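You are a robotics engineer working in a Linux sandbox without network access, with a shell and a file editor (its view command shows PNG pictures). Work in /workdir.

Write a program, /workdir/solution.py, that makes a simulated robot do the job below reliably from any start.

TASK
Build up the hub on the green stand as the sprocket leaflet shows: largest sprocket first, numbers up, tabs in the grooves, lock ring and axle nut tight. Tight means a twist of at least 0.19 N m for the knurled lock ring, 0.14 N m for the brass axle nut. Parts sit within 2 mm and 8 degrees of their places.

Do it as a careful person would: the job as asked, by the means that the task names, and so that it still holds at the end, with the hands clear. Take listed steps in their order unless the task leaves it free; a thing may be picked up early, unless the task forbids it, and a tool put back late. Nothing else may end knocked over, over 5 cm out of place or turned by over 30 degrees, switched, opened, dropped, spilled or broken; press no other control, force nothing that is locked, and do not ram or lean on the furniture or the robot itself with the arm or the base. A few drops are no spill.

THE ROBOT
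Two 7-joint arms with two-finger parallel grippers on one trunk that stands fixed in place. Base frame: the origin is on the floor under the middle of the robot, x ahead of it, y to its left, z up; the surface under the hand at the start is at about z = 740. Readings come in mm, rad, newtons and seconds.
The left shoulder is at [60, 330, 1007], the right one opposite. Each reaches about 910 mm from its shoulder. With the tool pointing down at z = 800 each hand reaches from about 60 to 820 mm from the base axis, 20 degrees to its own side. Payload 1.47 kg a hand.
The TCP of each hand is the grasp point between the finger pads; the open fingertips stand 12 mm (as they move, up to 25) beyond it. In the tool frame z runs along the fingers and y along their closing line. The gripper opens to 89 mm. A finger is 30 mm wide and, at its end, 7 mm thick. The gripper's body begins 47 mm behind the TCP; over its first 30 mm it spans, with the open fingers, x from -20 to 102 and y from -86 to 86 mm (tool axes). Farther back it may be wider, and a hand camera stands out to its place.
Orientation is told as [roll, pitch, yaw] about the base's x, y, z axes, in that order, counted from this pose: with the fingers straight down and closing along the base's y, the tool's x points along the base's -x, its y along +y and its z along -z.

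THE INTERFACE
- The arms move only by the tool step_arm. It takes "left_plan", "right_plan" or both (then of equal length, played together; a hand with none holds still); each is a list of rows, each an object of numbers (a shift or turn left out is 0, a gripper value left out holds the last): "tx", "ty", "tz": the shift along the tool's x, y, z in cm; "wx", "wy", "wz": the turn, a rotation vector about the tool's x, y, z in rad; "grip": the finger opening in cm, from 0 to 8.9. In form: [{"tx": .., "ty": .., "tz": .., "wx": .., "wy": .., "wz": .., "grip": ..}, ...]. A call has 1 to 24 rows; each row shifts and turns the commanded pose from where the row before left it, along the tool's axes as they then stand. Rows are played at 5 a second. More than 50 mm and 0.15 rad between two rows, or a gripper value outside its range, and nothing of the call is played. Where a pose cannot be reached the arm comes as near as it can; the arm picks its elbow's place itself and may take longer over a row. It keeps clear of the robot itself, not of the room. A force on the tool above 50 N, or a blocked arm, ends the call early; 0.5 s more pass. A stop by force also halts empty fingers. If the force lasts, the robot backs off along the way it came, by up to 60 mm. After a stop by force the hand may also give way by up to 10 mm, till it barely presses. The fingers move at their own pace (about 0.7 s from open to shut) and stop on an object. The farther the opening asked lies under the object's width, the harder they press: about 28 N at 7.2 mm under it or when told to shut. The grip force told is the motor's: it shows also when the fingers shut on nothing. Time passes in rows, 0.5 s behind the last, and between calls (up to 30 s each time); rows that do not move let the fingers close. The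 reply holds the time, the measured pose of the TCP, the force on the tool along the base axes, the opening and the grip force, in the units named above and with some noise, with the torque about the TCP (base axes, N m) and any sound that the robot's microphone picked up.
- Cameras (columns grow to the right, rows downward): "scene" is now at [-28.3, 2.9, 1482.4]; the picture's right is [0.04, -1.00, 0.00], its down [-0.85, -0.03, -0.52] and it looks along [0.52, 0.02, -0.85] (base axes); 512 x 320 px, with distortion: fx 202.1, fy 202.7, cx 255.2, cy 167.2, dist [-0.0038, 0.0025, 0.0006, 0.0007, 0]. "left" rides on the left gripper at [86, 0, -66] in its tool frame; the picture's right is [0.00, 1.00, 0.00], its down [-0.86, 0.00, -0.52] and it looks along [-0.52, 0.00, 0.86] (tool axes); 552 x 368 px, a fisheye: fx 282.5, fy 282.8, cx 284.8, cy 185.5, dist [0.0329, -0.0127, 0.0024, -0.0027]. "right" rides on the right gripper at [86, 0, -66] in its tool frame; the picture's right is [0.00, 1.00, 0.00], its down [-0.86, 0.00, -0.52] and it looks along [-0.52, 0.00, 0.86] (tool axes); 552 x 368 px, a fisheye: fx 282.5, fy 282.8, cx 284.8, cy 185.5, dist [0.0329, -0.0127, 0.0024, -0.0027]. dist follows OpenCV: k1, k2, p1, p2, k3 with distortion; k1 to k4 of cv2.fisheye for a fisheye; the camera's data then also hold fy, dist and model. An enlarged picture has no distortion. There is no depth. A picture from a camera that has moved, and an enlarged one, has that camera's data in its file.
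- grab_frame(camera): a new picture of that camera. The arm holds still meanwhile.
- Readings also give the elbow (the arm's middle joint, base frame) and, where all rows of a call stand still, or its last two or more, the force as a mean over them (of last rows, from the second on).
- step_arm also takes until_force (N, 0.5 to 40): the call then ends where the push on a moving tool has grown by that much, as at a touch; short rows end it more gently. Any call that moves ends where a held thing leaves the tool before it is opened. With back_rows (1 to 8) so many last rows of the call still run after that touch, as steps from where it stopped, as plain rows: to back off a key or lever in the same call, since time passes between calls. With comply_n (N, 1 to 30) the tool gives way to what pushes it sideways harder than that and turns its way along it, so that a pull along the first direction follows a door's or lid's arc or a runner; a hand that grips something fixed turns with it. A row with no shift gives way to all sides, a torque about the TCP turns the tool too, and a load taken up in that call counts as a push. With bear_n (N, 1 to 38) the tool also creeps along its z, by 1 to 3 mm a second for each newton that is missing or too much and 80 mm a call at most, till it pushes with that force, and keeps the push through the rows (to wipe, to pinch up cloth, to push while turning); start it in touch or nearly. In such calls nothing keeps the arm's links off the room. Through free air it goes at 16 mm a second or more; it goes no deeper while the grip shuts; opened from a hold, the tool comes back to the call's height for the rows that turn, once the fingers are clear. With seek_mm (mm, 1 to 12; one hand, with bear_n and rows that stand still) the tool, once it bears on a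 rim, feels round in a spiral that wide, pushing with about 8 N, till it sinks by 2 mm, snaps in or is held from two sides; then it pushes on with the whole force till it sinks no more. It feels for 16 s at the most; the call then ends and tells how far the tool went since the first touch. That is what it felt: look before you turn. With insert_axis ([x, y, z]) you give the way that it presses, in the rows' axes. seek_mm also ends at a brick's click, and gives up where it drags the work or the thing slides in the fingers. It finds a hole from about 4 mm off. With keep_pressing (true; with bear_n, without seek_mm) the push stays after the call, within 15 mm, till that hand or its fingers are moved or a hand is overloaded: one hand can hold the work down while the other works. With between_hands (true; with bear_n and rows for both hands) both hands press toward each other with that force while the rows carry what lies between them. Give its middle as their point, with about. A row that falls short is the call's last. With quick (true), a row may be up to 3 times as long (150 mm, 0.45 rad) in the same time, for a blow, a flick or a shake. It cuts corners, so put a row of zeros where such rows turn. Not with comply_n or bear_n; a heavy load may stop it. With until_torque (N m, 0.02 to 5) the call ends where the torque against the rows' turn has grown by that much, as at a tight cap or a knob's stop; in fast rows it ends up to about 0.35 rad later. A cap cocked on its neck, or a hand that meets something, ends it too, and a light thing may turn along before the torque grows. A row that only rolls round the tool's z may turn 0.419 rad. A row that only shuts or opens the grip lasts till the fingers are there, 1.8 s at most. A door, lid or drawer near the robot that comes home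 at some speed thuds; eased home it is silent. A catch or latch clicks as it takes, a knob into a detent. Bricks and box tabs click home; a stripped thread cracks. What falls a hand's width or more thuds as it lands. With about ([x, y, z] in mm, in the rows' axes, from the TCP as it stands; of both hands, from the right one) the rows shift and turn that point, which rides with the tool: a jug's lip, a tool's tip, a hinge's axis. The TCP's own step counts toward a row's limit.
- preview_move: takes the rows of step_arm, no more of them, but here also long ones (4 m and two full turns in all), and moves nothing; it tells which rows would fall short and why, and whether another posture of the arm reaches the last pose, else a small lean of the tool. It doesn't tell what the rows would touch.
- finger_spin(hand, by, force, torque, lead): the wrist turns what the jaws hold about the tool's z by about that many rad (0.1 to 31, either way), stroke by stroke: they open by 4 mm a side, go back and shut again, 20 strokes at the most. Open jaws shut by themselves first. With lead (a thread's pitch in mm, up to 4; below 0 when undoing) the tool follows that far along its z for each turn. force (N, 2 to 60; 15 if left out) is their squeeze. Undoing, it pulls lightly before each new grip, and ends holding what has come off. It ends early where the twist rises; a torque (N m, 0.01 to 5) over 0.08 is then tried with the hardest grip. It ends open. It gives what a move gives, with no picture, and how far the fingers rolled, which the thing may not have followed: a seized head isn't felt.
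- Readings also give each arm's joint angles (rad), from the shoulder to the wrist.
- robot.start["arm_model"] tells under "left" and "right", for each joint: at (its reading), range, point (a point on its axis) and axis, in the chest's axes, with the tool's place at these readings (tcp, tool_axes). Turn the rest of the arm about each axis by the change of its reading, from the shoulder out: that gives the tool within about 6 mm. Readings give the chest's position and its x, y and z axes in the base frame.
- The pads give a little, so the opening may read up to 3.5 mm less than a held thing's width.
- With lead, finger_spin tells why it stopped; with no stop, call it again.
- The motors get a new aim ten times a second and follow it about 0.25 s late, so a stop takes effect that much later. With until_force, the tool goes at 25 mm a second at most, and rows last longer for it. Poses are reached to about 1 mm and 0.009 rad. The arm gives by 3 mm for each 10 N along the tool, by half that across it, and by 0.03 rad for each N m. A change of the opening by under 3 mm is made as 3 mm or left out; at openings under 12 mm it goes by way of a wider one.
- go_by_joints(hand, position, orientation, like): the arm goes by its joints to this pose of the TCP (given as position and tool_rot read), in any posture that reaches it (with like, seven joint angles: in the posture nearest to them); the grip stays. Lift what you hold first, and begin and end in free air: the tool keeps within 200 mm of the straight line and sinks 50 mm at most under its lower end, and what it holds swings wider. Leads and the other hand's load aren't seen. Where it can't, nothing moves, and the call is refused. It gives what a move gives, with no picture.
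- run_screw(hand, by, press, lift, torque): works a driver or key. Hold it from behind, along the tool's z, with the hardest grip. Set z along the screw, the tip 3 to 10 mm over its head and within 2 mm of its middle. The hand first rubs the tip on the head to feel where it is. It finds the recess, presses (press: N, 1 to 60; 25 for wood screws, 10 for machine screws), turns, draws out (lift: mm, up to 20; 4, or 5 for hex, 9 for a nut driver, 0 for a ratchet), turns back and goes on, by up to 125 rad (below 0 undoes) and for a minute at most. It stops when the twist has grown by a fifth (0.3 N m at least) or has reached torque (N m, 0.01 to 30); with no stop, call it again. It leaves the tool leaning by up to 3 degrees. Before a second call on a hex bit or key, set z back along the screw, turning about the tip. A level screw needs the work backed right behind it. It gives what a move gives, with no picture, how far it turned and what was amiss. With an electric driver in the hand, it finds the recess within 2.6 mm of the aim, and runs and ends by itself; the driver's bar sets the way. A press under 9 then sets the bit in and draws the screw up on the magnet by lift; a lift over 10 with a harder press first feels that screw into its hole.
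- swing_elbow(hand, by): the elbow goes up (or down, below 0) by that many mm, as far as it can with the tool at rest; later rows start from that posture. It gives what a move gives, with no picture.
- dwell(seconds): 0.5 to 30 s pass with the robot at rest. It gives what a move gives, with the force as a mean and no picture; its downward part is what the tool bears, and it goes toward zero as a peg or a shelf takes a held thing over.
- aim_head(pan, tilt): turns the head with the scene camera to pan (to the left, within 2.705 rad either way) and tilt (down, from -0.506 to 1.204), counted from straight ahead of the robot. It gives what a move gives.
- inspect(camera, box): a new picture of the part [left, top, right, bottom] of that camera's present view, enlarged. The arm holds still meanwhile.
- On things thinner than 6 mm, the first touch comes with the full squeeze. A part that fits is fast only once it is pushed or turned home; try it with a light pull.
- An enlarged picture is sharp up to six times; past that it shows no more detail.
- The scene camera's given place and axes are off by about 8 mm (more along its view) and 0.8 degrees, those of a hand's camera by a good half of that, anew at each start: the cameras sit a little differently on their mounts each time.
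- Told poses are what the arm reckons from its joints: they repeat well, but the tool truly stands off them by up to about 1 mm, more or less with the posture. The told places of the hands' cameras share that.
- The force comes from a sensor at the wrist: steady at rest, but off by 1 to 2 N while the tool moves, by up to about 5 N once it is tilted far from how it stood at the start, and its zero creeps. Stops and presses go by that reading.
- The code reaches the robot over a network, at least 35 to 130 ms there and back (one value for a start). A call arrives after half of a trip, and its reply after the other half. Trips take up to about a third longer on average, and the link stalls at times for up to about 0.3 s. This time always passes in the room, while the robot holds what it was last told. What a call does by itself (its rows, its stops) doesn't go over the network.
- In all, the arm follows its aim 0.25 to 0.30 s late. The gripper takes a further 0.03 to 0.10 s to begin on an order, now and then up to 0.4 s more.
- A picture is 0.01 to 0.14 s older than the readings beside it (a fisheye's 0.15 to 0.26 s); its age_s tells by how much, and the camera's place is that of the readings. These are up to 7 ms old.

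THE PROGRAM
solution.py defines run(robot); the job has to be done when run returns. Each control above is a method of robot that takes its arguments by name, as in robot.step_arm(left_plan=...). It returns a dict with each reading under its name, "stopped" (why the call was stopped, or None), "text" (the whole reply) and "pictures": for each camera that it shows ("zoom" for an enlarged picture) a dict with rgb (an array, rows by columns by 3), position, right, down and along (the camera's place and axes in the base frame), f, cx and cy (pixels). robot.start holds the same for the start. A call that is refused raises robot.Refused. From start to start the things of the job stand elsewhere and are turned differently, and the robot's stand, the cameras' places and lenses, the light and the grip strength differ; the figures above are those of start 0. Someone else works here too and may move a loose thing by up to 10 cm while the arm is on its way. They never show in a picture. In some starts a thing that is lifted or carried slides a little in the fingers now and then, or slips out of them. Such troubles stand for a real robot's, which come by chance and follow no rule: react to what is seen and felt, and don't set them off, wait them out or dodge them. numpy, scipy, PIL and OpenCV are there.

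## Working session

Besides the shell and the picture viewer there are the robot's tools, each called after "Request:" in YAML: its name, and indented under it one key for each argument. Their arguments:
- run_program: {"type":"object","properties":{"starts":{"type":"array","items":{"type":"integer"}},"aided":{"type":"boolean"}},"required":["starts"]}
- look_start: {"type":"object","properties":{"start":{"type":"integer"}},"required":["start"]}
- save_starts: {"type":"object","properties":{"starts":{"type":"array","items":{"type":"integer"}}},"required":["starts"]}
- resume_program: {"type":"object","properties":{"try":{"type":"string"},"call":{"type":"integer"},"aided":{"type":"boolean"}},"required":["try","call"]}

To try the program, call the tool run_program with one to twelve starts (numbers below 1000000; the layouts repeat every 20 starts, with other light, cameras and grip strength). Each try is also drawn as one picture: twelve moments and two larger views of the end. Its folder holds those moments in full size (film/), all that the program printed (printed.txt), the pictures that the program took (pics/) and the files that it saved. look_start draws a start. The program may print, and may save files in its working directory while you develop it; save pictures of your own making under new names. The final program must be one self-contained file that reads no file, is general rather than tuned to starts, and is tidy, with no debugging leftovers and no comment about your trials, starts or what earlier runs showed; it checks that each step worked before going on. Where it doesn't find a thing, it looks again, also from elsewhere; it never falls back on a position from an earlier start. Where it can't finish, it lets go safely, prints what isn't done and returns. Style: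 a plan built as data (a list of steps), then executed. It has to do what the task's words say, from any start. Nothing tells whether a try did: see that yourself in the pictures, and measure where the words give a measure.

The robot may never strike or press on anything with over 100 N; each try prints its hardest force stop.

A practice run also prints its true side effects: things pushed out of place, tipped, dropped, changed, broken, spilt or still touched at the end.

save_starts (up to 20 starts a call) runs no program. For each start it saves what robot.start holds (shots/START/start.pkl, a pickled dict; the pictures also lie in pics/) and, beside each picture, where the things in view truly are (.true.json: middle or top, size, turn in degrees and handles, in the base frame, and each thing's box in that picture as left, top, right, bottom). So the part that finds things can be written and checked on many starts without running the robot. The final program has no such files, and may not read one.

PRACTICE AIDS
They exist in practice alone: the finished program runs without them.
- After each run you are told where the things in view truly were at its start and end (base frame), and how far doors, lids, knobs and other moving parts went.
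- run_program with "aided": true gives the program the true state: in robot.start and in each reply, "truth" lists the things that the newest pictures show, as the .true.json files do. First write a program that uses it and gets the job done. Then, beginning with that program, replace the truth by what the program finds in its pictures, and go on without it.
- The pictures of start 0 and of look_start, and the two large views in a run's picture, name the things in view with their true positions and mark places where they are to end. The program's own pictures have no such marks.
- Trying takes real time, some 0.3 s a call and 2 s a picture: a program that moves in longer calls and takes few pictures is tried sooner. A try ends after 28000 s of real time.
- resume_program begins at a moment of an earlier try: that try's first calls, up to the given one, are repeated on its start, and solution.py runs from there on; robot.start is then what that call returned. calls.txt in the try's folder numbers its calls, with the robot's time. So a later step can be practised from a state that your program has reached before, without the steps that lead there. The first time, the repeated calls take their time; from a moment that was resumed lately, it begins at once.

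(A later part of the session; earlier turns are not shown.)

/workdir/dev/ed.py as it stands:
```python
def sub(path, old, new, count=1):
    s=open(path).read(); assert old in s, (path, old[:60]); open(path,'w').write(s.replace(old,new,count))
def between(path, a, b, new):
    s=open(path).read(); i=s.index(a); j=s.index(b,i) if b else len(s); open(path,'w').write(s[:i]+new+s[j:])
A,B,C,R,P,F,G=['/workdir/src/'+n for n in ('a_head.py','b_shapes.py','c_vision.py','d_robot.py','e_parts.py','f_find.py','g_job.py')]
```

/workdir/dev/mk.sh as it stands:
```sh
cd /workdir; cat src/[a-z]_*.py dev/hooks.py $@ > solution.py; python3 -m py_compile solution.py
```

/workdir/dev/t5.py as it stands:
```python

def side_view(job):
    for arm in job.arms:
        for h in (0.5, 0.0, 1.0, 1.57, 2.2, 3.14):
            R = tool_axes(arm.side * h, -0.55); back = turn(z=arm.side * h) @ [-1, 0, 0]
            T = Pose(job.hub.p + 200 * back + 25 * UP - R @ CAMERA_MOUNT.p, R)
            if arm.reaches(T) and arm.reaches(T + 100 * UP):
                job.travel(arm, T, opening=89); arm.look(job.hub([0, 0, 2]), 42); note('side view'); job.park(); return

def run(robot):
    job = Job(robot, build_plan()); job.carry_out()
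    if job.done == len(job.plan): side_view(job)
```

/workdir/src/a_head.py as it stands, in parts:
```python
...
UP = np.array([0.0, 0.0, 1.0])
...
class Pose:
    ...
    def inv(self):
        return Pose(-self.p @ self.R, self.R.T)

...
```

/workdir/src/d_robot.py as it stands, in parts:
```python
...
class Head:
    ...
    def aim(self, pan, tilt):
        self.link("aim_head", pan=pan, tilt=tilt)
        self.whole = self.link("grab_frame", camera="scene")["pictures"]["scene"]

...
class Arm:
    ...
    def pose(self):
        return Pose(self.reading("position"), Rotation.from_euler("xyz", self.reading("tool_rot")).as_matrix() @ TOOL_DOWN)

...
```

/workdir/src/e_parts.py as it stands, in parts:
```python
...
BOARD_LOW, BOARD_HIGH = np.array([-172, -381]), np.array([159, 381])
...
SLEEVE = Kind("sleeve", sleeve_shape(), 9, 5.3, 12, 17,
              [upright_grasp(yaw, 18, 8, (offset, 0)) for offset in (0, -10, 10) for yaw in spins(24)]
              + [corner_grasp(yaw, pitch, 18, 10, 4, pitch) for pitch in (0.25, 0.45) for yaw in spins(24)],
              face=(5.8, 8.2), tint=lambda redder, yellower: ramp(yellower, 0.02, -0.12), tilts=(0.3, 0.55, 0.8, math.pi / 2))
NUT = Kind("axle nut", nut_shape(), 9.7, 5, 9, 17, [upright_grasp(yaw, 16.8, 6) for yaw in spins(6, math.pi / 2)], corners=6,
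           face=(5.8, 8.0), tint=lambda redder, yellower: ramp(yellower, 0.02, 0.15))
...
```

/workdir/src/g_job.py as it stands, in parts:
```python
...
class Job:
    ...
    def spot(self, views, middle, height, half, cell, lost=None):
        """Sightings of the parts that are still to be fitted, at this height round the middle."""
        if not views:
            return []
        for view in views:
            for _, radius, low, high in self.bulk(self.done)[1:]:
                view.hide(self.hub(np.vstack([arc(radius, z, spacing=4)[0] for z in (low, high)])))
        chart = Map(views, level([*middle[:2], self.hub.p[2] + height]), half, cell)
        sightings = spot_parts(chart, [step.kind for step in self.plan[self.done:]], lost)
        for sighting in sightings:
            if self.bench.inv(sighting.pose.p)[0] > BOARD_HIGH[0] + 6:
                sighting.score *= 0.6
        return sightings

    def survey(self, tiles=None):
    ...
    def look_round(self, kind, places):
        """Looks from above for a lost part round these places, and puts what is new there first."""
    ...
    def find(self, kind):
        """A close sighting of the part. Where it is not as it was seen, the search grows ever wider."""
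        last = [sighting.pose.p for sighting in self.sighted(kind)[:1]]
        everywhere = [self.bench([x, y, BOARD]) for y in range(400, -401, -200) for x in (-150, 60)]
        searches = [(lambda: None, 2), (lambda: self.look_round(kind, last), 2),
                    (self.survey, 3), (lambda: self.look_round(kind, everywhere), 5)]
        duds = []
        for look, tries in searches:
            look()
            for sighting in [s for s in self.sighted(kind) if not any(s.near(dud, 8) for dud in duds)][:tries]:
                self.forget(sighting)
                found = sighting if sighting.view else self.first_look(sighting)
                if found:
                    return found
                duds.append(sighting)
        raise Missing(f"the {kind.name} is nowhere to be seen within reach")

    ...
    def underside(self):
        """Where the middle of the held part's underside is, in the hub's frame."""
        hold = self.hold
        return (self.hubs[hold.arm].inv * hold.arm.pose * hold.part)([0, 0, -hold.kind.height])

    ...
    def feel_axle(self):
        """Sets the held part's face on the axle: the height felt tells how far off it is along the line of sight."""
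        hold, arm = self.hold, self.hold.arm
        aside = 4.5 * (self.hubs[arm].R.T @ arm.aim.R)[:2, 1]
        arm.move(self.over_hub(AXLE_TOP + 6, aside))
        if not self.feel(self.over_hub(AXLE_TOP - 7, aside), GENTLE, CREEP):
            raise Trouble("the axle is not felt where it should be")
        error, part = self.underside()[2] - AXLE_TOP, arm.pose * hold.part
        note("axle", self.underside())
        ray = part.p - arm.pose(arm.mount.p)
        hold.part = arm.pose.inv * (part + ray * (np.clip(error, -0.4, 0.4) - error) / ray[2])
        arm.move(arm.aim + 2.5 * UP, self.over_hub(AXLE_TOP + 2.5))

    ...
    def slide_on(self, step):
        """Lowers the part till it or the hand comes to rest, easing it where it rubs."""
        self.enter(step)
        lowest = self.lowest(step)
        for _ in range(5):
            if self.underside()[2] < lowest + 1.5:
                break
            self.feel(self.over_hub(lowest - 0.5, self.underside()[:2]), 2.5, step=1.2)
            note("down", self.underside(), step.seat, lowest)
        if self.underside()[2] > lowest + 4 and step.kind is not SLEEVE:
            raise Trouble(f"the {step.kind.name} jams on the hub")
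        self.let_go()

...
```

```bash
cd /workdir; for s in 20 34 36 21 31 23; do echo "## $s"; grep -E '\*|PREVIEW' runs/033_start$s/log.txt | grep -E 'look|grasp|again|=====|held|axle \[|peck|down|seat|TROUBLE|UNFOLD|PREVIEW|spun|thread|round' | cut -c6-170 | sed -E 's/  +/ /g; s/\[ /[/g; s/ \]/]/g; s/([0-9]\.[0-9])[0-9]+([] ])/\1\2/g; s/peck \[[^]]*\] 0.0/p/; s/axle nut/nut/' | tr '\n' '|' | cut -c1-2000; echo; done
```

```text
## 20
look sleeve [251.7 39.8 754.5] -0.0 0.5 0.84|look sleeve [252.9 39.6 755.0] -0.0 0.6 0.7|===== 0 sleeve|look sleeve [251.5 38.4 755.9] 0.0 0.6 0.85|look sleeve [253.3 39.9 754.7] -0.0 0.6 0.71|grasp left 0.0 0.0 [-6.4 0. 15.1] 12|again [253.2 39.7 754.9] -0.0 0.6 0.5 0.46|held [-0.2 0.1 -0.1] [-0.8 2.3 -0.6] 0.81|axle [-4.2 0.9 37.7]|p [-0.1 0.1 33.4]|down [0.0 0.2 16.3] 10.8 11.35|down [0.1 0.6 11.4] 10.8 11.35|seat sleeve [0.1 -0.0 -0.7] 0.4 0.0 0.83|===== 1 nut|look nut [325.0 -391.9 766.3] -0.0 0.0 0.97|grasp right -1.5 0.0 [0. 0. 18.9] 12|again [325.1 -392.3 765.5] -0.0 0.0 0.8 0.88|held [0.3 0.5 -0.5] [0. -0.1 0.0] 0.92|axle [4.7 -0.2 37.1]|p [0.0 0.3 35.1]|p [-0.4 -0.1 31.9]|thread [0.1 -0.0 28.7] 22.8|spun 3.0 -3.3 27.1 None|spun 5.9 -5.2 30.4 None|spun 6.0 -6.2 26.5 the twist at the wrist rose to the torque asked for|seat nut [0.2 0.5 0.9] 1.1 52.7 0.8|

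## 34
look sleeve [429.8 -32.1 755.7] 0.0 1.5 0.21|look sleeve [431.3 63.1 755.4] 0.0 1.5 0.21|round sleeve 0.32[547. 52. 767.] 0.30[433. -39. 753.] 0.28[434. 56. 767.] 0.20[561. -60. 753.] 0.17[552. -99. 762.]|look sleeve [573.9 56.7 759.2] -0.0 0.9 0.31|round sleeve 0.49[273. -344. 767.] 0.47[370. 410. 753.] 0.45[547. 308. 753.] 0.45[546. 266. 753.] 0.44[547. 292. 753.]|look sleeve [275.4 -343.8 764.5] -0.0 0.0 0.39|look sleeve [369.2 402.6 748.3] 0.1 1.5 0.68|look sleeve [367.8 414.6 748.4] -0.0 1.5 0.71|===== 0 sleeve|look sleeve [367.8 414.7 748.2] -0.0 1.5 0.71|look sleeve [369.2 402.8 748.3] -0.0 1.5 0.68|grasp left 1.6 0.0 [16. -0. 19.9] 12|again [369.2 402.5 748.9] -0.0 1.5 0.5 0.52|held [-0. 0.1 -0.] [-0. -0.2 -0.1] 0.65|axle [-2.9 2. 41.0]|p [0.3 -0.8 32.9]|down [0.2 -0.7 32.9] 10.8 26.12|down [0.3 -0.7 32.9] 10.8 26.12|down [0.2 -0.8 32.9] 10.8 26.12|down [0.1 -0.8 32.9] 10.8 26.12|down [0.1 -0.8 32.9] 10.8 26.12|seat sleeve [0.5 2.9 2.2] 10.9 -0.0 0.22|seat sleeve [1.4 -0.8 5.5] 9.6 0.2 0.16|round sleeve 0.81[463. 41. 765.] 0.35[337. 5. 765.] 0.32[427. -37. 765.] 0.31[431. 58. 760.] 0.31[454. 142. 765.]|look sleeve [466.1 40.5 759.4] 0.0 0.0 0.82|grasp left 1.0 0.0 [10. -0. 16.9] 11.69|again [466.8 41.1 760.0] 0.0 0.0 0.5 0.76|held [-0.0 -0.1 0.0] [-0.3 0.5 0.] 0.81|axle [-4.4 -0.1 36.3]|p [0.1 0.0 31.]|down [0.5 -0.1 10.5] 10.8 10.8|seat sleeve [-0.4 0.2 -1.4] 0.4 0.0 0.89|===== 1 nut|look nut [275.3 -342.5 765.9] -0.0 0.0 0.96|grasp right -1.5 0.0 [0. 0. 18.9] 12|again [275.3 -342.0 766.7] -0.0 0.0 0.8 0.81|held [-0.4 0.4 0.6] [-0.2 -0.2 0.1] 0.94|axle [4.9 0.4 36.2]|p [0.2 -0.2 31.3]|thread [0.1 0.0 28.4] 22.8|spun 3.1 -3.0 27.2 None|spun 5.9 -5.3 29.2 the twist at the wrist rose to the torque asked for|seat nut [0.1 0.3 0.3] 1.8 49.7 0.76|

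## 36
look sleeve [258.7 229.8 755.3] 0.0 1.5 0.52|look sleeve [258.7 234.7 750.2] 0.0 1.5 0.73|===== 0 sleeve|look sleeve [247.4 235.0 749.5] 0.0 1.5 0.82|look sleeve [258.7 235.6 749.1] 0.0 1.5 0.82|grasp right -3.1 0.0 [16. -0. 19.9] 12|again [258.4 235.3 748.6] 0.0 1.5 0.6 0.74|held [0. -0.2 0.1] [-0. -0.1 -0.0] 0.8|axle [3.6 1.4 42.6]|p [0.3 -0.3 31.4]|down [0.1 -0.2 29.7] 10.8 24.74|down [0.1 -0.2 29.7] 10.8 24.74|down [0.1 -0.2 29.7] 10.8 24.74|down [0.1 -0.2 29.7] 10.8 24.74|down [0.1 -0.2 29.7] 10.8 24.74|seat sleeve [1.2 -2.7 11.0] 11.5 -0.1 0.23|seat sleeve [-1.4 -3.6 20.9] 12.1 0.0 0.28|round sleeve 0.40[371. -182. 761.] 0.35[507. -196. 752.] 0.31[485. -88. 752.] 0.29[435. -157. 761.] 0.28[485. 8. 761.]|look sleeve [371.9 -188.7 757.6] -0.0 1.5 0.82|look sleeve [365.9 -178.1 758.0] -0.0 1.5 0.79|grasp right -1.0 0.0 [6. -0. 19.9] 5.96|again [366.0 -178.4 757.5] -0.0 1.5 0.7 0.76|held [-0.0 -0.1 -0.4] [-0. -0.0 0.1] 0.76|axle [3.7 0.6 39.0]|p [0.2 0.7 33.1]|down [-0.1 0.7 33.0] 10.8 18.05|down [-0.5 0.8 30.2] 10.8 18.05|down [-0.6 0.8 29.7] 10.8 18.05|down [-0.5 1.0 17.9] 10.8 18.05|seat sleeve [-0.2 0.4 -1.3] 0.1 -0.0 0.88|===== 1 nut|look nut [325.0 -392.6 766.6] -0.0 0.0 0.97|grasp right -1.5 0.0 [0. 0. 18.9] 12|again [325.0 -393.2 765.3] -0.0 0.0 0.7 0.74|held [0.4 0.6 -0.9] [-0.2 -0.1 -0.3] 0.93|axle [4.7 0.0 36.2]|p [0.2 -0.1 31.4]|thread [-0.2 -0.1 28.6] 22.8|spun 3.0 -3.4 26.4 None|spun 5.9 -6.8 30.4 None|spun 6.1 -6.1 30.4 the twist at the wrist rose to the torque asked for|seat nut [-0.0 0.6 0.1] 0.4 50.0 0.85|

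## 21
look sleeve [278.1 459.1 750.7] 0.0 0.0 0.79|===== 0 sleeve|look sleeve [278.1 459.2 750.7] 0.0 0.0 0.72|grasp left 1.5 0.0 [0. 0. 16.9] 12|again [278.4 457.9 753.1] 0.0 0.0 0.6 0.63|held [0.1 -0.1 0.] [-0.4 1.4 0.] 0.63|axle [-5.2 -0.4 37.8]|p [-0.2 -0.5 31.3]|down [0.0 -0.4 11.1] 10.8 10.8|seat sleeve [-0.2 0.2 -0.5] 0.5 -0.0 0.79|===== 1 nut|look nut [275.2 -292.5 766.5] -0.0 0.0 0.94|grasp right -1.5 0.0 [0. 0. 18.9] 12|again [275.3 -293.5 764.5] -0.0 0.0 0.7 0.75|held [1.1 0.0 -3.4] [-0.3 -0.3 -0.0] 0.89|axle [4.4 -0.0 36.4]|p [0.0 0.4 35.5]|p [-0.0 0.3 31.5]|thread [-0.2 -0.2 28.3] 22.8|spun 3.0 -1.9 26.5 None|spun 5.9 -4.7 29.6 None|spun 5.9 -5.3 27.3 the twist at the wrist rose to the torque asked for|seat nut [0.0 0.5 0.8] 0.1 9.7 0.77|

## 31
look sleeve [484.6 111.1 764.9] 0.0 0.0 0.89|===== 0 sleeve|look sleeve [484.6 110.7 765.3] -0.0 0.0 0.82|grasp left 1.5 0.0 [0. 0. 16.9] 11.79|again [484.6 111.5 763.5] -0.0 0.0 0.6 0.71|held [-0.0 -0.0 -0.] [-0.1 -0.8 0.0] 0.62|axle [-4.3 -0.2 36.1]|p [-0.4 0.4 32.]|down [-0.1 0.5 10.1] 10.8 10.8|seat sleeve [-0.3 0.1 -0.2] 0.2 0.0 0.86|===== 1 nut|look nut [424.7 -341.9 765.9] 0.0 0.0 0.98|grasp right -1.5 0.0 [0. 0. 18.9] 12|again [425.1 -341.5 766.6] 0.0 0.0 0.7 0.77|held [-0.7 0.1 0.8] [-0.1 0.0 -0.3] 0.94|axle [4.2 -0.5 36.3]|p [-0.2 0.2 30.7]|thread [-0.0 -0.2 28.1] 22.8|spun 3.1 -3.1 27.2 None|spun 5.9 -7.7 29.5 the twist at the wrist rose to the torque asked for|seat nut [0.3 0.2 0.2] 1.1 54.2 0.85|

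## 23
look sleeve [597.4 -92.0 760.5] -0.0 0.0 0.82|===== 0 sleeve|look sleeve [597.5 -91.7 761.1] 0.0 0.0 0.81|grasp right -1.5 0.0 [0. 0. 16.9] 12|again [597.4 -91.6 761.5] -0.0 0.0 0.7 0.77|held [0.5 -0.1 0.] [-0.1 0.6 -0.0] 0.69|axle [4.6 0.1 36.8]|p [0.1 0.4 35.3]|p [0.0 0.2 35.7]|p [0.0 -0.1 35.5]|held [-0.0 0.0 0.] [0.0 0.7 -0.0] 0.7|p [-0.5 0.5 33.4]|down [-0.6 0.8 10.9] 10.8 10.8|seat sleeve [-0.2 -0.2 -0.8] 0.3 -0.0 0.86|===== 1 nut|look nut [375. -392.3 766.3] -0.0 0.0 0.97|grasp right -1.5 0.0 [0. 0. 18.9] 12|again [375.1 -392.5 765.9] -0.0 0.0 0.8 0.84|held [0.0 0.7 -0.0] [-0.0 -0.1 -0.1] 0.91|axle [4.0 -0.2 36.2]|p [-0.1 0.5 31.8]|thread [-0.1 0.3 28.1] 22.8|spun 3.0 -2.5 27.3 None|spun 6.0 -7.1 29.4 None|spun 6.0 -5.8 27.6 the twist at the wrist rose to the torque asked for|seat nut [0. 0.6 0.0] 0.1 55.0 0.84|
```

```bash
cd /workdir; cat > /tmp/p.py <<'E'
exec(open('/workdir/dev/ed.py').read())
sub(G,'aside = 4.5 * (self.hubs[arm].R.T @ arm.aim.R)[:2, 1]','aside = 5.5 * np.cross((self.hubs[arm].R.T @ arm.aim.R)[:, 1], UP)[:2]')
sub(G,'np.clip(error, -0.4, 0.4) - error','np.clip(error, -0.6, 0.2) - error')
sub(G,'if self.underside()[2] > lowest + 4 and step.kind is not SLEEVE:','if self.underside()[2] > max(lowest + 4, step.mouth - 6 if step.kind is SLEEVE else lowest):')
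sub(G,'''        for sighting in sightings:
            if self.bench.inv(sighting.pose.p)[0] > BOARD_HIGH[0] + 6:
                sighting.score *= 0.6
        return sightings
''','''        return [sighting for sighting in sightings if self.bench.inv(sighting.pose.p)[0] < BOARD_HIGH[0]]
''')
sub(G,'self.look_round(kind, everywhere), 5)','self.look_round(kind, everywhere), 8)')
E
python3 /tmp/p.py; sh dev/mk.sh dev/t5.py
```

```text
(no output)
```

Request:
run_program:
  starts: [100,101,103,107,109,110,114,116]

```text
start 100: the program ran to its end; ended at 1212 s after 568 calls; force stops 0; side effects: none; picture: runs/034_start100/film.png
truly, at the start (base frame, mm): spoke guard middle [518.0, 270.0, 762.0], turned -90.0 degrees; twenty-eight-tooth sprocket middle [522.0, 120.0, 762.0], turned -90.0 degrees; spacer ring middle [302.0, 181.0, 760.0], turned -90.0 degrees; twenty-four-tooth sprocket middle [525.0, -340.0, 762.0], turned -90.0 degrees; spacer ring middle [308.0, 111.0, 760.0], turned -90.0 degrees; twenty-one-tooth sprocket middle [360.0, 265.0, 762.0], turned -90.0 degrees; spacer ring middle [308.0, 41.0, 760.0], turned -90.0 degrees; nineteen-tooth sprocket middle [535.0, -210.0, 762.0], turned -90.0 degrees; spacer ring middle [308.0, -123.0, 760.0], turned -90.0 degrees; seventeen-tooth sprocket middle [395.0, 139.0, 762.0], turned -90.0 degrees; spacer ring middle [315.0, -191.0, 760.0], turned -90.0 degrees; fifteen-tooth sprocket middle [435.0, -191.0, 762.0], turned -90.0 degrees; spacer ring middle [318.0, -259.0, 760.0], turned -90.0 degrees; thirteen-tooth sprocket middle [312.0, -41.0, 762.0], turned -90.0 degrees; spacer ring middle [330.0, -327.0, 760.0], turned -90.0 degrees; twelve-tooth sprocket middle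 [418.0, -286.0, 762.0], turned -90.0 degrees
truly, at the end (base frame, mm): spoke guard middle [435.0, -40.0, 838.0], turned -90.0 degrees; twenty-eight-tooth sprocket middle [435.0, -40.0, 840.0], turned -90.0 degrees; spacer ring middle [435.0, -40.0, 842.0], turned -90.0 degrees; twenty-four-tooth sprocket middle [435.0, -40.0, 845.0], turned -90.0 degrees; spacer ring middle [435.0, -40.0, 847.0], turned -90.0 degrees; twenty-one-tooth sprocket middle [435.0, -40.0, 850.0], turned -90.0 degrees; spacer ring middle [435.0, -41.0, 852.0], turned -90.0 degrees; nineteen-tooth sprocket middle [435.0, -40.0, 855.0], turned -90.0 degrees; spacer ring middle [435.0, -40.0, 857.0], turned -90.0 degrees; seventeen-tooth sprocket middle [435.0, -41.0, 859.0], turned -90.0 degrees; spacer ring middle [435.0, -40.0, 862.0], turned -90.0 degrees; fifteen-tooth sprocket middle [435.0, -41.0, 864.0], turned -90.0 degrees; spacer ring middle [435.0, -40.0, 867.0], turned -90.0 degrees; thirteen-tooth sprocket middle [435.0, -41.0, 869.0], turned -91.0 degrees; spacer ring middle [435.0, -41.0, 872.0], turned -90.0 degrees; twelve-tooth sprocket middle [435.0, -41.0, 874.0], turned -90.0 degrees

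start 101: the program ran to its end; ended at 1160 s after 564 calls; force stops 0; side effects: none; picture: runs/034_start101/film.png
truly, at the start (base frame, mm): spoke guard middle [468.0, 370.0, 762.0], turned -90.0 degrees; twenty-eight-tooth sprocket middle [472.0, 220.0, 762.0], turned -90.0 degrees; spacer ring middle [252.0, 281.0, 760.0], turned -90.0 degrees; twenty-four-tooth sprocket middle [475.0, -240.0, 762.0], turned -90.0 degrees; spacer ring middle [258.0, 211.0, 760.0], turned -90.0 degrees; twenty-one-tooth sprocket middle [310.0, 365.0, 762.0], turned -90.0 degrees; spacer ring middle [258.0, 141.0, 760.0], turned -90.0 degrees; nineteen-tooth sprocket middle [485.0, -110.0, 762.0], turned -90.0 degrees; spacer ring middle [258.0, -23.0, 760.0], turned -90.0 degrees; seventeen-tooth sprocket middle [345.0, 239.0, 762.0], turned -90.0 degrees; spacer ring middle [265.0, -91.0, 760.0], turned -90.0 degrees; fifteen-tooth sprocket middle [385.0, -91.0, 762.0], turned -90.0 degrees; spacer ring middle [268.0, -159.0, 760.0], turned -90.0 degrees; thirteen-tooth sprocket middle [262.0, 59.0, 762.0], turned -90.0 degrees; spacer ring middle [280.0, -227.0, 760.0], turned -90.0 degrees; twelve-tooth sprocket middle [368.0, -186.0, 762.0], turned -90.0 degrees
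truly, at the end (base frame, mm): spoke guard middle [385.0, 60.0, 838.0], turned -91.0 degrees; twenty-eight-tooth sprocket middle [385.0, 60.0, 840.0], turned -91.0 degrees; spacer ring middle [385.0, 60.0, 842.0], turned -90.0 degrees; twenty-four-tooth sprocket middle [385.0, 60.0, 845.0], turned -91.0 degrees; spacer ring middle [385.0, 59.0, 847.0], turned -91.0 degrees; twenty-one-tooth sprocket middle [385.0, 60.0, 850.0], turned -90.0 degrees; spacer ring middle [385.0, 59.0, 852.0], turned -91.0 degrees; nineteen-tooth sprocket middle [385.0, 60.0, 855.0], turned -90.0 degrees; spacer ring middle [385.0, 60.0, 857.0], turned -90.0 degrees; seventeen-tooth sprocket middle [385.0, 59.0, 859.0], turned -90.0 degrees; spacer ring middle [385.0, 59.0, 862.0], turned -91.0 degrees; fifteen-tooth sprocket middle [385.0, 59.0, 864.0], turned -90.0 degrees; spacer ring middle [385.0, 60.0, 867.0], turned -90.0 degrees; thirteen-tooth sprocket middle [385.0, 59.0, 869.0], turned -90.0 degrees; spacer ring middle [385.0, 60.0, 872.0], turned -90.0 degrees; twelve-tooth sprocket middle [385.0, 59.0, 874.0], turned -90.0 degrees

start 103: the program ran to its end; ended at 1188 s after 547 calls; force stops 0; side effects: none; picture: runs/034_start103/film.png
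truly, at the start (base frame, mm): spoke guard middle [568.0, 270.0, 762.0], turned -90.0 degrees; twenty-eight-tooth sprocket middle [572.0, 120.0, 762.0], turned -90.0 degrees; spacer ring middle [352.0, 181.0, 760.0], turned -90.0 degrees; twenty-four-tooth sprocket middle [575.0, -340.0, 762.0], turned -90.0 degrees; spacer ring middle [358.0, 111.0, 760.0], turned -90.0 degrees; twenty-one-tooth sprocket middle [410.0, 265.0, 762.0], turned -90.0 degrees; spacer ring middle [358.0, 41.0, 760.0], turned -90.0 degrees; nineteen-tooth sprocket middle [585.0, -210.0, 762.0], turned -90.0 degrees; spacer ring middle [358.0, -123.0, 760.0], turned -90.0 degrees; seventeen-tooth sprocket middle [445.0, 139.0, 762.0], turned -90.0 degrees; spacer ring middle [365.0, -190.0, 760.0], turned -90.0 degrees; fifteen-tooth sprocket middle [485.0, -191.0, 762.0], turned -90.0 degrees; spacer ring middle [368.0, -258.0, 760.0], turned -90.0 degrees; thirteen-tooth sprocket middle [362.0, -41.0, 762.0], turned -90.0 degrees; spacer ring middle [380.0, -326.0, 760.0], turned -90.0 degrees; twelve-tooth sprocket middle [468.0, -286.0, 762.0], turned -90.0 degrees
truly, at the end (base frame, mm): spoke guard middle [485.0, -39.0, 838.0], turned -91.0 degrees; twenty-eight-tooth sprocket middle [485.0, -40.0, 840.0], turned -91.0 degrees; spacer ring middle [485.0, -41.0, 842.0], turned -90.0 degrees; twenty-four-tooth sprocket middle [485.0, -40.0, 845.0], turned -90.0 degrees; spacer ring middle [485.0, -40.0, 847.0], turned -90.0 degrees; twenty-one-tooth sprocket middle [485.0, -40.0, 850.0], turned -90.0 degrees; spacer ring middle [485.0, -40.0, 852.0], turned -90.0 degrees; nineteen-tooth sprocket middle [485.0, -40.0, 855.0], turned -90.0 degrees; spacer ring middle [485.0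, -40.0, 857.0], turned -90.0 degrees; seventeen-tooth sprocket middle [485.0, -41.0, 859.0], turned -90.0 degrees; spacer ring middle [485.0, -40.0, 862.0], turned -90.0 degrees; fifteen-tooth sprocket middle [485.0, -41.0, 864.0], turned -90.0 degrees; spacer ring middle [485.0, -41.0, 867.0], turned -90.0 degrees; thirteen-tooth sprocket middle [485.0, -41.0, 869.0], turned -89.0 degrees; spacer ring middle [485.0, -41.0, 872.0], turned -90.0 degrees; twelve-tooth sprocket middle [485.0, -41.0, 874.0], turned -90.0 degrees

start 107: the program ran to its end; ended at 1446 s after 871 calls; force stops 0; side effects: cs is still touched; picture: runs/034_start107/film.png
truly, at the start (base frame, mm): spoke guard middle [518.0, 320.0, 762.0], turned -90.0 degrees; twenty-eight-tooth sprocket middle [522.0, 170.0, 762.0], turned -90.0 degrees; spacer ring middle [302.0, 231.0, 760.0], turned -90.0 degrees; twenty-four-tooth sprocket middle [525.0, -290.0, 762.0], turned -90.0 degrees; spacer ring middle [308.0, 161.0, 760.0], turned -90.0 degrees; twenty-one-tooth sprocket middle [360.0, 315.0, 762.0], turned -90.0 degrees; spacer ring middle [308.0, 91.0, 760.0], turned -90.0 degrees; nineteen-tooth sprocket middle [535.0, -160.0, 762.0], turned -90.0 degrees; spacer ring middle [308.0, -73.0, 760.0], turned -90.0 degrees; seventeen-tooth sprocket middle [395.0, 189.0, 762.0], turned -90.0 degrees; spacer ring middle [315.0, -141.0, 760.0], turned -90.0 degrees; fifteen-tooth sprocket middle [435.0, -141.0, 762.0], turned -90.0 degrees; spacer ring middle [318.0, -209.0, 760.0], turned -90.0 degrees; thirteen-tooth sprocket middle [312.0, 9.0, 762.0], turned -90.0 degrees; spacer ring middle [330.0, -277.0, 760.0], turned -90.0 degrees; twelve-tooth sprocket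 middle [418.0, -236.0, 762.0], turned -90.0 degrees
truly, at the end (base frame, mm): spoke guard middle [435.0, 11.0, 838.0], turned -90.0 degrees; twenty-eight-tooth sprocket middle [435.0, 11.0, 840.0], turned -90.0 degrees; spacer ring middle [435.0, 10.0, 842.0], turned -90.0 degrees; twenty-four-tooth sprocket middle [435.0, 10.0, 845.0], turned -90.0 degrees; spacer ring middle [435.0, 10.0, 847.0], turned -90.0 degrees; twenty-one-tooth sprocket middle [435.0, 10.0, 850.0], turned -90.0 degrees; spacer ring middle [435.0, 10.0, 852.0], turned -90.0 degrees; nineteen-tooth sprocket middle [435.0, 10.0, 855.0], turned -90.0 degrees; spacer ring middle [435.0, 10.0, 857.0], turned -90.0 degrees; seventeen-tooth sprocket middle [435.0, 9.0, 859.0], turned -90.0 degrees; spacer ring middle [435.0, 10.0, 862.0], turned -91.0 degrees; fifteen-tooth sprocket middle [435.0, 10.0, 864.0], turned -90.0 degrees; spacer ring middle [435.0, 9.0, 867.0], turned -90.0 degrees; thirteen-tooth sprocket middle [281.0, -480.0, 1005.0], turned -140.0 degrees; spacer ring middle [330.0, -277.0, 760.0], turned -90.0 degrees; twelve-tooth sprocket middle [418.0, -236.0, 762.0], turned -90.0 degrees
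trying again: the hub is not where it was
trying again: the 13-tooth sprocket does not go onto the hub
trying again: the 13-tooth sprocket does not go onto the hub
trying again: the 13-tooth sprocket does not go onto the hub
trying again: the 13-tooth sprocket does not go onto the hub
trying again: the 13-tooth sprocket does not go onto the hub
trying again: the 13-tooth sprocket does not go onto the hub
giving up: the 13-tooth sprocket did not get home
not fitted: 13-tooth sprocket, spacer ring, 12-tooth sprocket, lock ring, sleeve, axle nut
the hands are not clear: the right arm cannot get there

start 109: the program ran to its end; ended at 1186 s after 555 calls; force stops 0; side effects: none; picture: runs/034_start109/film.png
truly, at the start (base frame, mm): spoke guard middle [468.0, 320.0, 762.0], turned -90.0 degrees; twenty-eight-tooth sprocket middle [472.0, 170.0, 762.0], turned -90.0 degrees; spacer ring middle [252.0, 231.0, 760.0], turned -90.0 degrees; twenty-four-tooth sprocket middle [475.0, -290.0, 762.0], turned -90.0 degrees; spacer ring middle [258.0, 161.0, 760.0], turned -90.0 degrees; twenty-one-tooth sprocket middle [310.0, 315.0, 762.0], turned -90.0 degrees; spacer ring middle [258.0, 91.0, 760.0], turned -90.0 degrees; nineteen-tooth sprocket middle [485.0, -160.0, 762.0], turned -90.0 degrees; spacer ring middle [258.0, -73.0, 760.0], turned -90.0 degrees; seventeen-tooth sprocket middle [345.0, 189.0, 762.0], turned -90.0 degrees; spacer ring middle [265.0, -141.0, 760.0], turned -90.0 degrees; fifteen-tooth sprocket middle [385.0, -141.0, 762.0], turned -90.0 degrees; spacer ring middle [268.0, -209.0, 760.0], turned -90.0 degrees; thirteen-tooth sprocket middle [262.0, 9.0, 762.0], turned -90.0 degrees; spacer ring middle [280.0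, -277.0, 760.0], turned -90.0 degrees; twelve-tooth sprocket middle [368.0, -236.0, 762.0], turned -90.0 degrees
truly, at the end (base frame, mm): spoke guard middle [385.0, 10.0, 838.0], turned -90.0 degrees; twenty-eight-tooth sprocket middle [385.0, 10.0, 840.0], turned -90.0 degrees; spacer ring middle [385.0, 9.0, 842.0], turned -90.0 degrees; twenty-four-tooth sprocket middle [385.0, 10.0, 845.0], turned -90.0 degrees; spacer ring middle [385.0, 10.0, 847.0], turned -90.0 degrees; twenty-one-tooth sprocket middle [385.0, 10.0, 850.0], turned -90.0 degrees; spacer ring middle [385.0, 9.0, 852.0], turned -90.0 degrees; nineteen-tooth sprocket middle [385.0, 10.0, 855.0], turned -90.0 degrees; spacer ring middle [385.0, 10.0, 857.0], turned -90.0 degrees; seventeen-tooth sprocket middle [385.0, 9.0, 859.0], turned -90.0 degrees; spacer ring middle [385.0, 9.0, 862.0], turned -90.0 degrees; fifteen-tooth sprocket middle [385.0, 9.0, 864.0], turned -90.0 degrees; spacer ring middle [385.0, 10.0, 867.0], turned -91.0 degrees; thirteen-tooth sprocket middle [385.0, 9.0, 869.0], turned -90.0 degrees; spacer ring middle [385.0, 9.0, 872.0], turned -90.0 degrees; twelve-tooth sprocket middle [385.0, 9.0, 874.0], turned -90.0 degrees

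start 110: the program ran to its end; ended at 813 s after 390 calls; force stops 0; side effects: none; picture: runs/034_start110/film.png
truly, at the start (base frame, mm): spoke guard middle [468.0, 270.0, 762.0], turned -90.0 degrees; twenty-eight-tooth sprocket middle [472.0, 120.0, 762.0], turned -90.0 degrees; spacer ring middle [252.0, 181.0, 760.0], turned -90.0 degrees; twenty-four-tooth sprocket middle [475.0, -340.0, 762.0], turned -90.0 degrees; spacer ring middle [258.0, 111.0, 760.0], turned -90.0 degrees; twenty-one-tooth sprocket middle [310.0, 265.0, 762.0], turned -90.0 degrees; spacer ring middle [258.0, 41.0, 760.0], turned -90.0 degrees; nineteen-tooth sprocket middle [485.0, -210.0, 762.0], turned -90.0 degrees; spacer ring middle [258.0, -123.0, 760.0], turned -90.0 degrees; seventeen-tooth sprocket middle [345.0, 139.0, 762.0], turned -90.0 degrees; spacer ring middle [265.0, -191.0, 760.0], turned -90.0 degrees; fifteen-tooth sprocket middle [385.0, -191.0, 762.0], turned -90.0 degrees; spacer ring middle [268.0, -259.0, 760.0], turned -90.0 degrees; thirteen-tooth sprocket middle [262.0, -41.0, 762.0], turned -90.0 degrees; spacer ring middle [280.0, -327.0, 760.0], turned -90.0 degrees; twelve-tooth sprocket middle [368.0, -286.0, 762.0], turned -90.0 degrees
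truly, at the end (base frame, mm): spoke guard middle [385.0, -40.0, 838.0], turned -90.0 degrees; twenty-eight-tooth sprocket middle [385.0, -40.0, 840.0], turned -91.0 degrees; spacer ring middle [385.0, -40.0, 842.0], turned -90.0 degrees; twenty-four-tooth sprocket middle [385.0, -40.0, 845.0], turned -90.0 degrees; spacer ring middle [385.0, -40.0, 847.0], turned -90.0 degrees; twenty-one-tooth sprocket middle [385.0, -40.0, 850.0], turned -90.0 degrees; spacer ring middle [385.0, -41.0, 852.0], turned -90.0 degrees; nineteen-tooth sprocket middle [385.0, -40.0, 855.0], turned -90.0 degrees; spacer ring middle [385.0, -41.0, 857.0], turned -92.0 degrees; seventeen-tooth sprocket middle [385.0, 73.0, 750.0], turned -86.0 degrees; spacer ring middle [265.0, -191.0, 760.0], turned -90.0 degrees; fifteen-tooth sprocket middle [385.0, -191.0, 762.0], turned -90.0 degrees; spacer ring middle [268.0, -259.0, 760.0], turned -90.0 degrees; thirteen-tooth sprocket middle [262.0, -41.0, 762.0], turned -90.0 degrees; spacer ring middle [280.0, -327.0, 760.0], turned -90.0 degrees; twelve-tooth sprocket middle [368.0, -286.0, 762.0], turned -90.0 degrees
trying again: the part slipped out of the left hand
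trying again: the 17-tooth sprocket is no longer where it was
trying again: the fingers did not close on the 17-tooth sprocket as they should
trying again: the fingers did not close on the 17-tooth sprocket as they should
trying again: the fingers did not close on the 17-tooth sprocket as they should
trying again: the fingers did not close on the 17-tooth sprocket as they should
giving up: the 17-tooth sprocket did not get home
not fitted: 17-tooth sprocket, spacer ring, 15-tooth sprocket, spacer ring, 13-tooth sprocket, spacer ring, 12-tooth sprocket, lock ring, sleeve, axle nut

start 114: the program ran to its end; ended at 1297 s after 613 calls; force stops 0; side effects: none; picture: runs/034_start114/film.png
truly, at the start (base frame, mm): spoke guard middle [468.0, 320.0, 762.0], turned -90.0 degrees; twenty-eight-tooth sprocket middle [472.0, 170.0, 762.0], turned -90.0 degrees; spacer ring middle [252.0, 231.0, 760.0], turned -90.0 degrees; twenty-four-tooth sprocket middle [475.0, -290.0, 762.0], turned -90.0 degrees; spacer ring middle [258.0, 161.0, 760.0], turned -90.0 degrees; twenty-one-tooth sprocket middle [310.0, 315.0, 762.0], turned -90.0 degrees; spacer ring middle [258.0, 91.0, 760.0], turned -90.0 degrees; nineteen-tooth sprocket middle [485.0, -160.0, 762.0], turned -90.0 degrees; spacer ring middle [258.0, -73.0, 760.0], turned -90.0 degrees; seventeen-tooth sprocket middle [345.0, 189.0, 762.0], turned -90.0 degrees; spacer ring middle [265.0, -141.0, 760.0], turned -90.0 degrees; fifteen-tooth sprocket middle [385.0, -141.0, 762.0], turned -90.0 degrees; spacer ring middle [268.0, -209.0, 760.0], turned -90.0 degrees; thirteen-tooth sprocket middle [262.0, 9.0, 762.0], turned -90.0 degrees; spacer ring middle [280.0, -277.0, 760.0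], turned -90.0 degrees; twelve-tooth sprocket middle [368.0, -236.0, 762.0], turned -90.0 degrees
truly, at the end (base frame, mm): spoke guard middle [385.0, 10.0, 838.0], turned -90.0 degrees; twenty-eight-tooth sprocket middle [385.0, 10.0, 840.0], turned -90.0 degrees; spacer ring middle [385.0, 9.0, 842.0], turned -90.0 degrees; twenty-four-tooth sprocket middle [385.0, 10.0, 845.0], turned -90.0 degrees; spacer ring middle [385.0, 9.0, 847.0], turned -90.0 degrees; twenty-one-tooth sprocket middle [385.0, 10.0, 850.0], turned -90.0 degrees; spacer ring middle [385.0, 9.0, 852.0], turned -89.0 degrees; nineteen-tooth sprocket middle [385.0, 10.0, 855.0], turned -90.0 degrees; spacer ring middle [385.0, 9.0, 857.0], turned -90.0 degrees; seventeen-tooth sprocket middle [385.0, 9.0, 859.0], turned -90.0 degrees; spacer ring middle [385.0, 9.0, 862.0], turned -90.0 degrees; fifteen-tooth sprocket middle [385.0, 9.0, 864.0], turned -90.0 degrees; spacer ring middle [385.0, 9.0, 867.0], turned -78.0 degrees; thirteen-tooth sprocket middle [385.0, 9.0, 869.0], turned -89.0 degrees; spacer ring middle [385.0, 9.0, 872.0], turned -89.0 degrees; twelve-tooth sprocket middle [385.0, 9.0, 874.0], turned -89.0 degrees
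trying again: the 15-tooth sprocket slipped out
trying again: the part slipped out of the right hand

start 116: the program ran to its end; ended at 1173 s after 594 calls; force stops 0; side effects: none; picture: runs/034_start116/film.png
truly, at the start (base frame, mm): spoke guard middle [518.0, 270.0, 762.0], turned -90.0 degrees; twenty-eight-tooth sprocket middle [522.0, 120.0, 762.0], turned -90.0 degrees; spacer ring middle [302.0, 181.0, 760.0], turned -90.0 degrees; twenty-four-tooth sprocket middle [525.0, -340.0, 762.0], turned -90.0 degrees; spacer ring middle [308.0, 111.0, 760.0], turned -90.0 degrees; twenty-one-tooth sprocket middle [360.0, 265.0, 762.0], turned -90.0 degrees; spacer ring middle [308.0, 41.0, 760.0], turned -90.0 degrees; nineteen-tooth sprocket middle [535.0, -210.0, 762.0], turned -90.0 degrees; spacer ring middle [308.0, -123.0, 760.0], turned -90.0 degrees; seventeen-tooth sprocket middle [395.0, 139.0, 762.0], turned -90.0 degrees; spacer ring middle [315.0, -191.0, 760.0], turned -90.0 degrees; fifteen-tooth sprocket middle [435.0, -191.0, 762.0], turned -90.0 degrees; spacer ring middle [318.0, -259.0, 760.0], turned -90.0 degrees; thirteen-tooth sprocket middle [312.0, -41.0, 762.0], turned -90.0 degrees; spacer ring middle [330.0, -327.0, 760.0], turned -90.0 degrees; twelve-tooth sprocket middle [418.0, -286.0, 762.0], turned -90.0 degrees
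truly, at the end (base frame, mm): spoke guard middle [435.0, -40.0, 838.0], turned -90.0 degrees; twenty-eight-tooth sprocket middle [435.0, -40.0, 840.0], turned -90.0 degrees; spacer ring middle [435.0, -41.0, 842.0], turned -90.0 degrees; twenty-four-tooth sprocket middle [435.0, -40.0, 845.0], turned -91.0 degrees; spacer ring middle [435.0, -40.0, 847.0], turned -91.0 degrees; twenty-one-tooth sprocket middle [435.0, -40.0, 850.0], turned -90.0 degrees; spacer ring middle [435.0, -40.0, 852.0], turned -90.0 degrees; nineteen-tooth sprocket middle [435.0, -40.0, 855.0], turned -90.0 degrees; spacer ring middle [435.0, -40.0, 857.0], turned -90.0 degrees; seventeen-tooth sprocket middle [435.0, -41.0, 859.0], turned -90.0 degrees; spacer ring middle [435.0, -41.0, 862.0], turned -83.0 degrees; fifteen-tooth sprocket middle [435.0, -41.0, 864.0], turned -90.0 degrees; spacer ring middle [435.0, -41.0, 867.0], turned -91.0 degrees; thirteen-tooth sprocket middle [435.0, -41.0, 869.0], turned -91.0 degrees; spacer ring middle [435.0, -41.0, 872.0], turned -93.0 degrees; twelve-tooth sprocket middle [508.0, -151.0, 750.0], turned -17.0 degrees
trying again: the part slipped out of the right hand
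trying again: the part slipped out of the right hand
trying again: the part slipped out of the right hand
trying again: the fingers did not close on the 12-tooth sprocket as they should
trying again: the fingers did not close on the 12-tooth sprocket as they should
trying again: the fingers did not close on the 12-tooth sprocket as they should
trying again: the fingers did not close on the 12-tooth sprocket as they should
trying again: the fingers did not close on the 12-tooth sprocket as they should
giving up: the 12-tooth sprocket did not get home
not fitted: 12-tooth sprocket, lock ring, sleeve, axle nut
```

```bash
cd /workdir; for s in 110 114 116; do echo "## $s"; grep -B2 -E 'TROUBLE' runs/034_start$s/log.txt | grep -v '^--' | sed -E 's/\{.until_force.: ([0-9.]+)\}/u\1/; s/ q7=[-0-9.]*//; s/t=[0-9.]* step//; s/; the commanded.*//' | cut -c1-150 | head -21; done
```

```text
## 110
#282  l n=5 u12 p[344.4, 140.5, 784.9] r[0.003, -0.002, 1.401] F[-0.3, 0.0, -0.3] T[-0.02, -0.06, 0.0] w=73.0 gf=20.1  
#283  l n=4  p[344.7, 140.8, 840.0] r[-0.002, 0.0, 1.4] F[-0.2, 0.0, 0.1] T[-0.01, -0.03, -0.01] w=63.8 gf=0.0 STOP 4 (left): the held thing left the 
   * TROUBLE the part slipped out of the left hand
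#299  r n=4  p[340.2, 123.1, 798.7] r[-0.006, 0.311, -1.768] F[0.3, 0.0, 0.2] T[-0.02, 0.06, 0.01] w=78.3 gf=0.2  
   * again [342.4  126.86 762.54] -0.03 0.31 0.48 0.08
   * TROUBLE the 17-tooth sprocket is no longer where it was
#319  r n=8 u3 p[386.6, 74.4, 768.8] r[-0.002, 0.002, -0.978] F[1.4, 0.7, 1.0] T[-0.04, 0.12, 0.0] w=78.3 gf=0.1 STOP 8 (right): F 
#320  r n=3  p[385.9, 74.9, 770.7] r[0.001, 0.0, -0.974] F[-0.6, 0.5, 4.8] T[-0.1, 0.11, 0.0] w=65.0 gf=0.6  
   * TROUBLE the fingers did not close on the 17-tooth sprocket as they should
#339  r n=8 u3 p[386.1, 74.5, 772.1] r[-0.002, -0.002, -0.979] F[0.3, 0.3, 0.0] T[-0.02, 0.03, 0.01] w=78.3 gf=0.1 STOP 5 (right): F 
#340  r n=3  p[386.1, 73.6, 772.4] r[0.0, -0.002, -0.979] F[0.4, 0.3, -0.3] T[-0.04, 0.08, 0.01] w=64.2 gf=0.0  
   * TROUBLE the fingers did not close on the 17-tooth sprocket as they should
#359  r n=7 u3 p[386.9, 74.1, 769.1] r[0.002, -0.002, -0.979] F[0.5, 0.3, 0.4] T[-0.06, 0.11, 0.01] w=78.7 gf=0.2 STOP 7 (right): F 
#360  r n=3  p[386.3, 74.5, 770.8] r[0.002, -0.002, -0.978] F[-0.1, 0.7, 3.2] T[-0.05, 0.1, 0.01] w=65.0 gf=0.4  
   * TROUBLE the fingers did not close on the 17-tooth sprocket as they should
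#379  r n=7 u3 p[386.2, 73.6, 772.4] r[0.002, 0.005, -0.977] F[0.8, 0.1, -0.2] T[-0.03, 0.06, 0.01] w=78.7 gf=0.0 STOP 5 (right): F 
#380  r n=3  p[385.9, 73.6, 772.4] r[0.002, 0.005, -0.977] F[0.3, 0.4, -0.4] T[-0.05, 0.07, 0.0] w=65.0 gf=0.0  
   * TROUBLE the fingers did not close on the 17-tooth sprocket as they should
## 114
#336  r n=3  p[385.2, -140.2, 777.8] r[0.004, -0.005, -2.444] F[-0.2, -0.4, 0.4] T[0.04, -0.05, 0.0] w=64.8 gf=20.1  
#337  r n=5 u12 p[385.3, -140.4, 787.2] r[0.004, -0.005, -2.437] F[-0.4, 0.0, 0.0] T[0.0, -0.05, -0.01] w=57.0 gf=0.0 STOP 5 (right): the held thing l
   * TROUBLE the 15-tooth sprocket slipped out
#383  r n=4  p[267.7, -207.9, 847.1] r[0.0, 0.002, -1.398] F[-0.1, -0.2, 0.5] T[0.04, -0.01, -0.01] w=41.1 gf=20.3  
#385  r n=15  p[279.4, -189.0, 955.4] r[-0.004, -0.004, -1.398] F[-0.2, -0.4, 0.6] T[0.05, -0.03, 0.0] w=33.3 gf=0.1 STOP 5 (right): the held thing le
   * TROUBLE the part slipped out of the right hand
## 116
#342  r n=5 u12 p[314.7, -189.9, 792.5] r[0.0, 0.0, -1.395] F[0.5, -0.3, 0.2] T[0.04, 0.09, 0.01] w=41.2 gf=27.3  
#343  r n=4  p[315.2, -189.7, 847.9] r[0.0, 0.002, -1.395] F[0.5, -0.4, 0.4] T[0.04, 0.09, 0.01] w=33.6 gf=0.1 STOP 4 (right): the held thing left the
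   * TROUBLE the part slipped out of the right hand
#458  r n=4  p[330.1, -325.4, 848.9] r[0.0, -0.003, -1.396] F[0.7, -0.2, 0.8] T[0.01, 0.12, 0.01] w=41.2 gf=26.3  
#460  r n=17  p[329.4, -325.3, 855.8] r[0.002, -0.003, -1.396] F[0.3, -0.2, 0.8] T[0.02, 0.08, 0.01] w=33.2 gf=0.0 STOP 1 (right): the held thing left
   * TROUBLE the part slipped out of the right hand
#502  r n=4  p[418.0, -285.1, 846.5] r[0.002, 0.0, -1.738] F[0.4, 0.3, 0.5] T[-0.06, 0.07, 0.01] w=53.1 gf=22.8  
#504  r n=15  p[424.8, -151.2, 956.3] r[0.0, 0.002, -1.742] F[0.2, -0.3, 0.5] T[0.01, 0.06, 0.02] w=44.3 gf=0.2 STOP 10 (right): the held thing left t
   * TROUBLE the part slipped out of the right hand
#519  r n=8 u3 p[498.5, -164.7, 770.5] r[-0.002, 0.0, 2.653] F[0.3, 0.2, 1.2] T[-0.05, 0.07, 0.02] w=58.8 gf=0.1 STOP 8 (right): F 
#520  r n=3  p[499.9, -164.2, 774.8] r[-0.002, 0.007, 2.66] F[0.2, -0.9, 8.0] T[0.03, 0.04, 0.02] w=42.8 gf=2.4  
   * TROUBLE the fingers did not close on the 12-tooth sprocket as they should
#536  r n=8 u3 p[501.4, -161.8, 770.2] r[0.002, -0.002, 2.66] F[0.3, -0.1, 1.5] T[0.0, 0.06, 0.02] w=58.8 gf=0.0 STOP 8 (right): F 
#537  r n=3  p[503.2, -161.0, 773.8] r[-0.005, 0.002, 2.66] F[0.8, -0.6, 7.6] T[0.09, 0.02, 0.04] w=45.1 gf=1.3  
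   * TROUBLE the fingers did not close on the 12-tooth sprocket as they should
#553  r n=7 u3 p[503.9, -157.5, 770.5] r[-0.002, 0.004, 2.669] F[0.2, -0.3, 2.7] T[-0.01, 0.07, 0.0] w=58.8 gf=0.2  
#554  r n=3  p[505.6, -157.1, 773.0] r[-0.009, 0.001, 2.669] F[0.8, 0.3, 7.1] T[0.16, -0.02, 0.0] w=45.6 gf=1.5  
   * TROUBLE the fingers did not close on the 12-tooth sprocket as they should
#569  r n=8 u3 p[509.3, -151.2, 770.1] r[0.0, 0.0, -1.861] F[0.4, 0.5, 1.5] T[-0.06, 0.02, 0.01] w=58.8 gf=0.2 STOP 8 (right): F 
#570  r n=3  p[510.2, -150.0, 774.5] r[0.0, 0.002, -1.861] F[-1.2, 0.1, 8.8] T[0.0, 0.17, 0.02] w=45.6 gf=1.6  
   * TROUBLE the fingers did not close on the 12-tooth sprocket as they should
```

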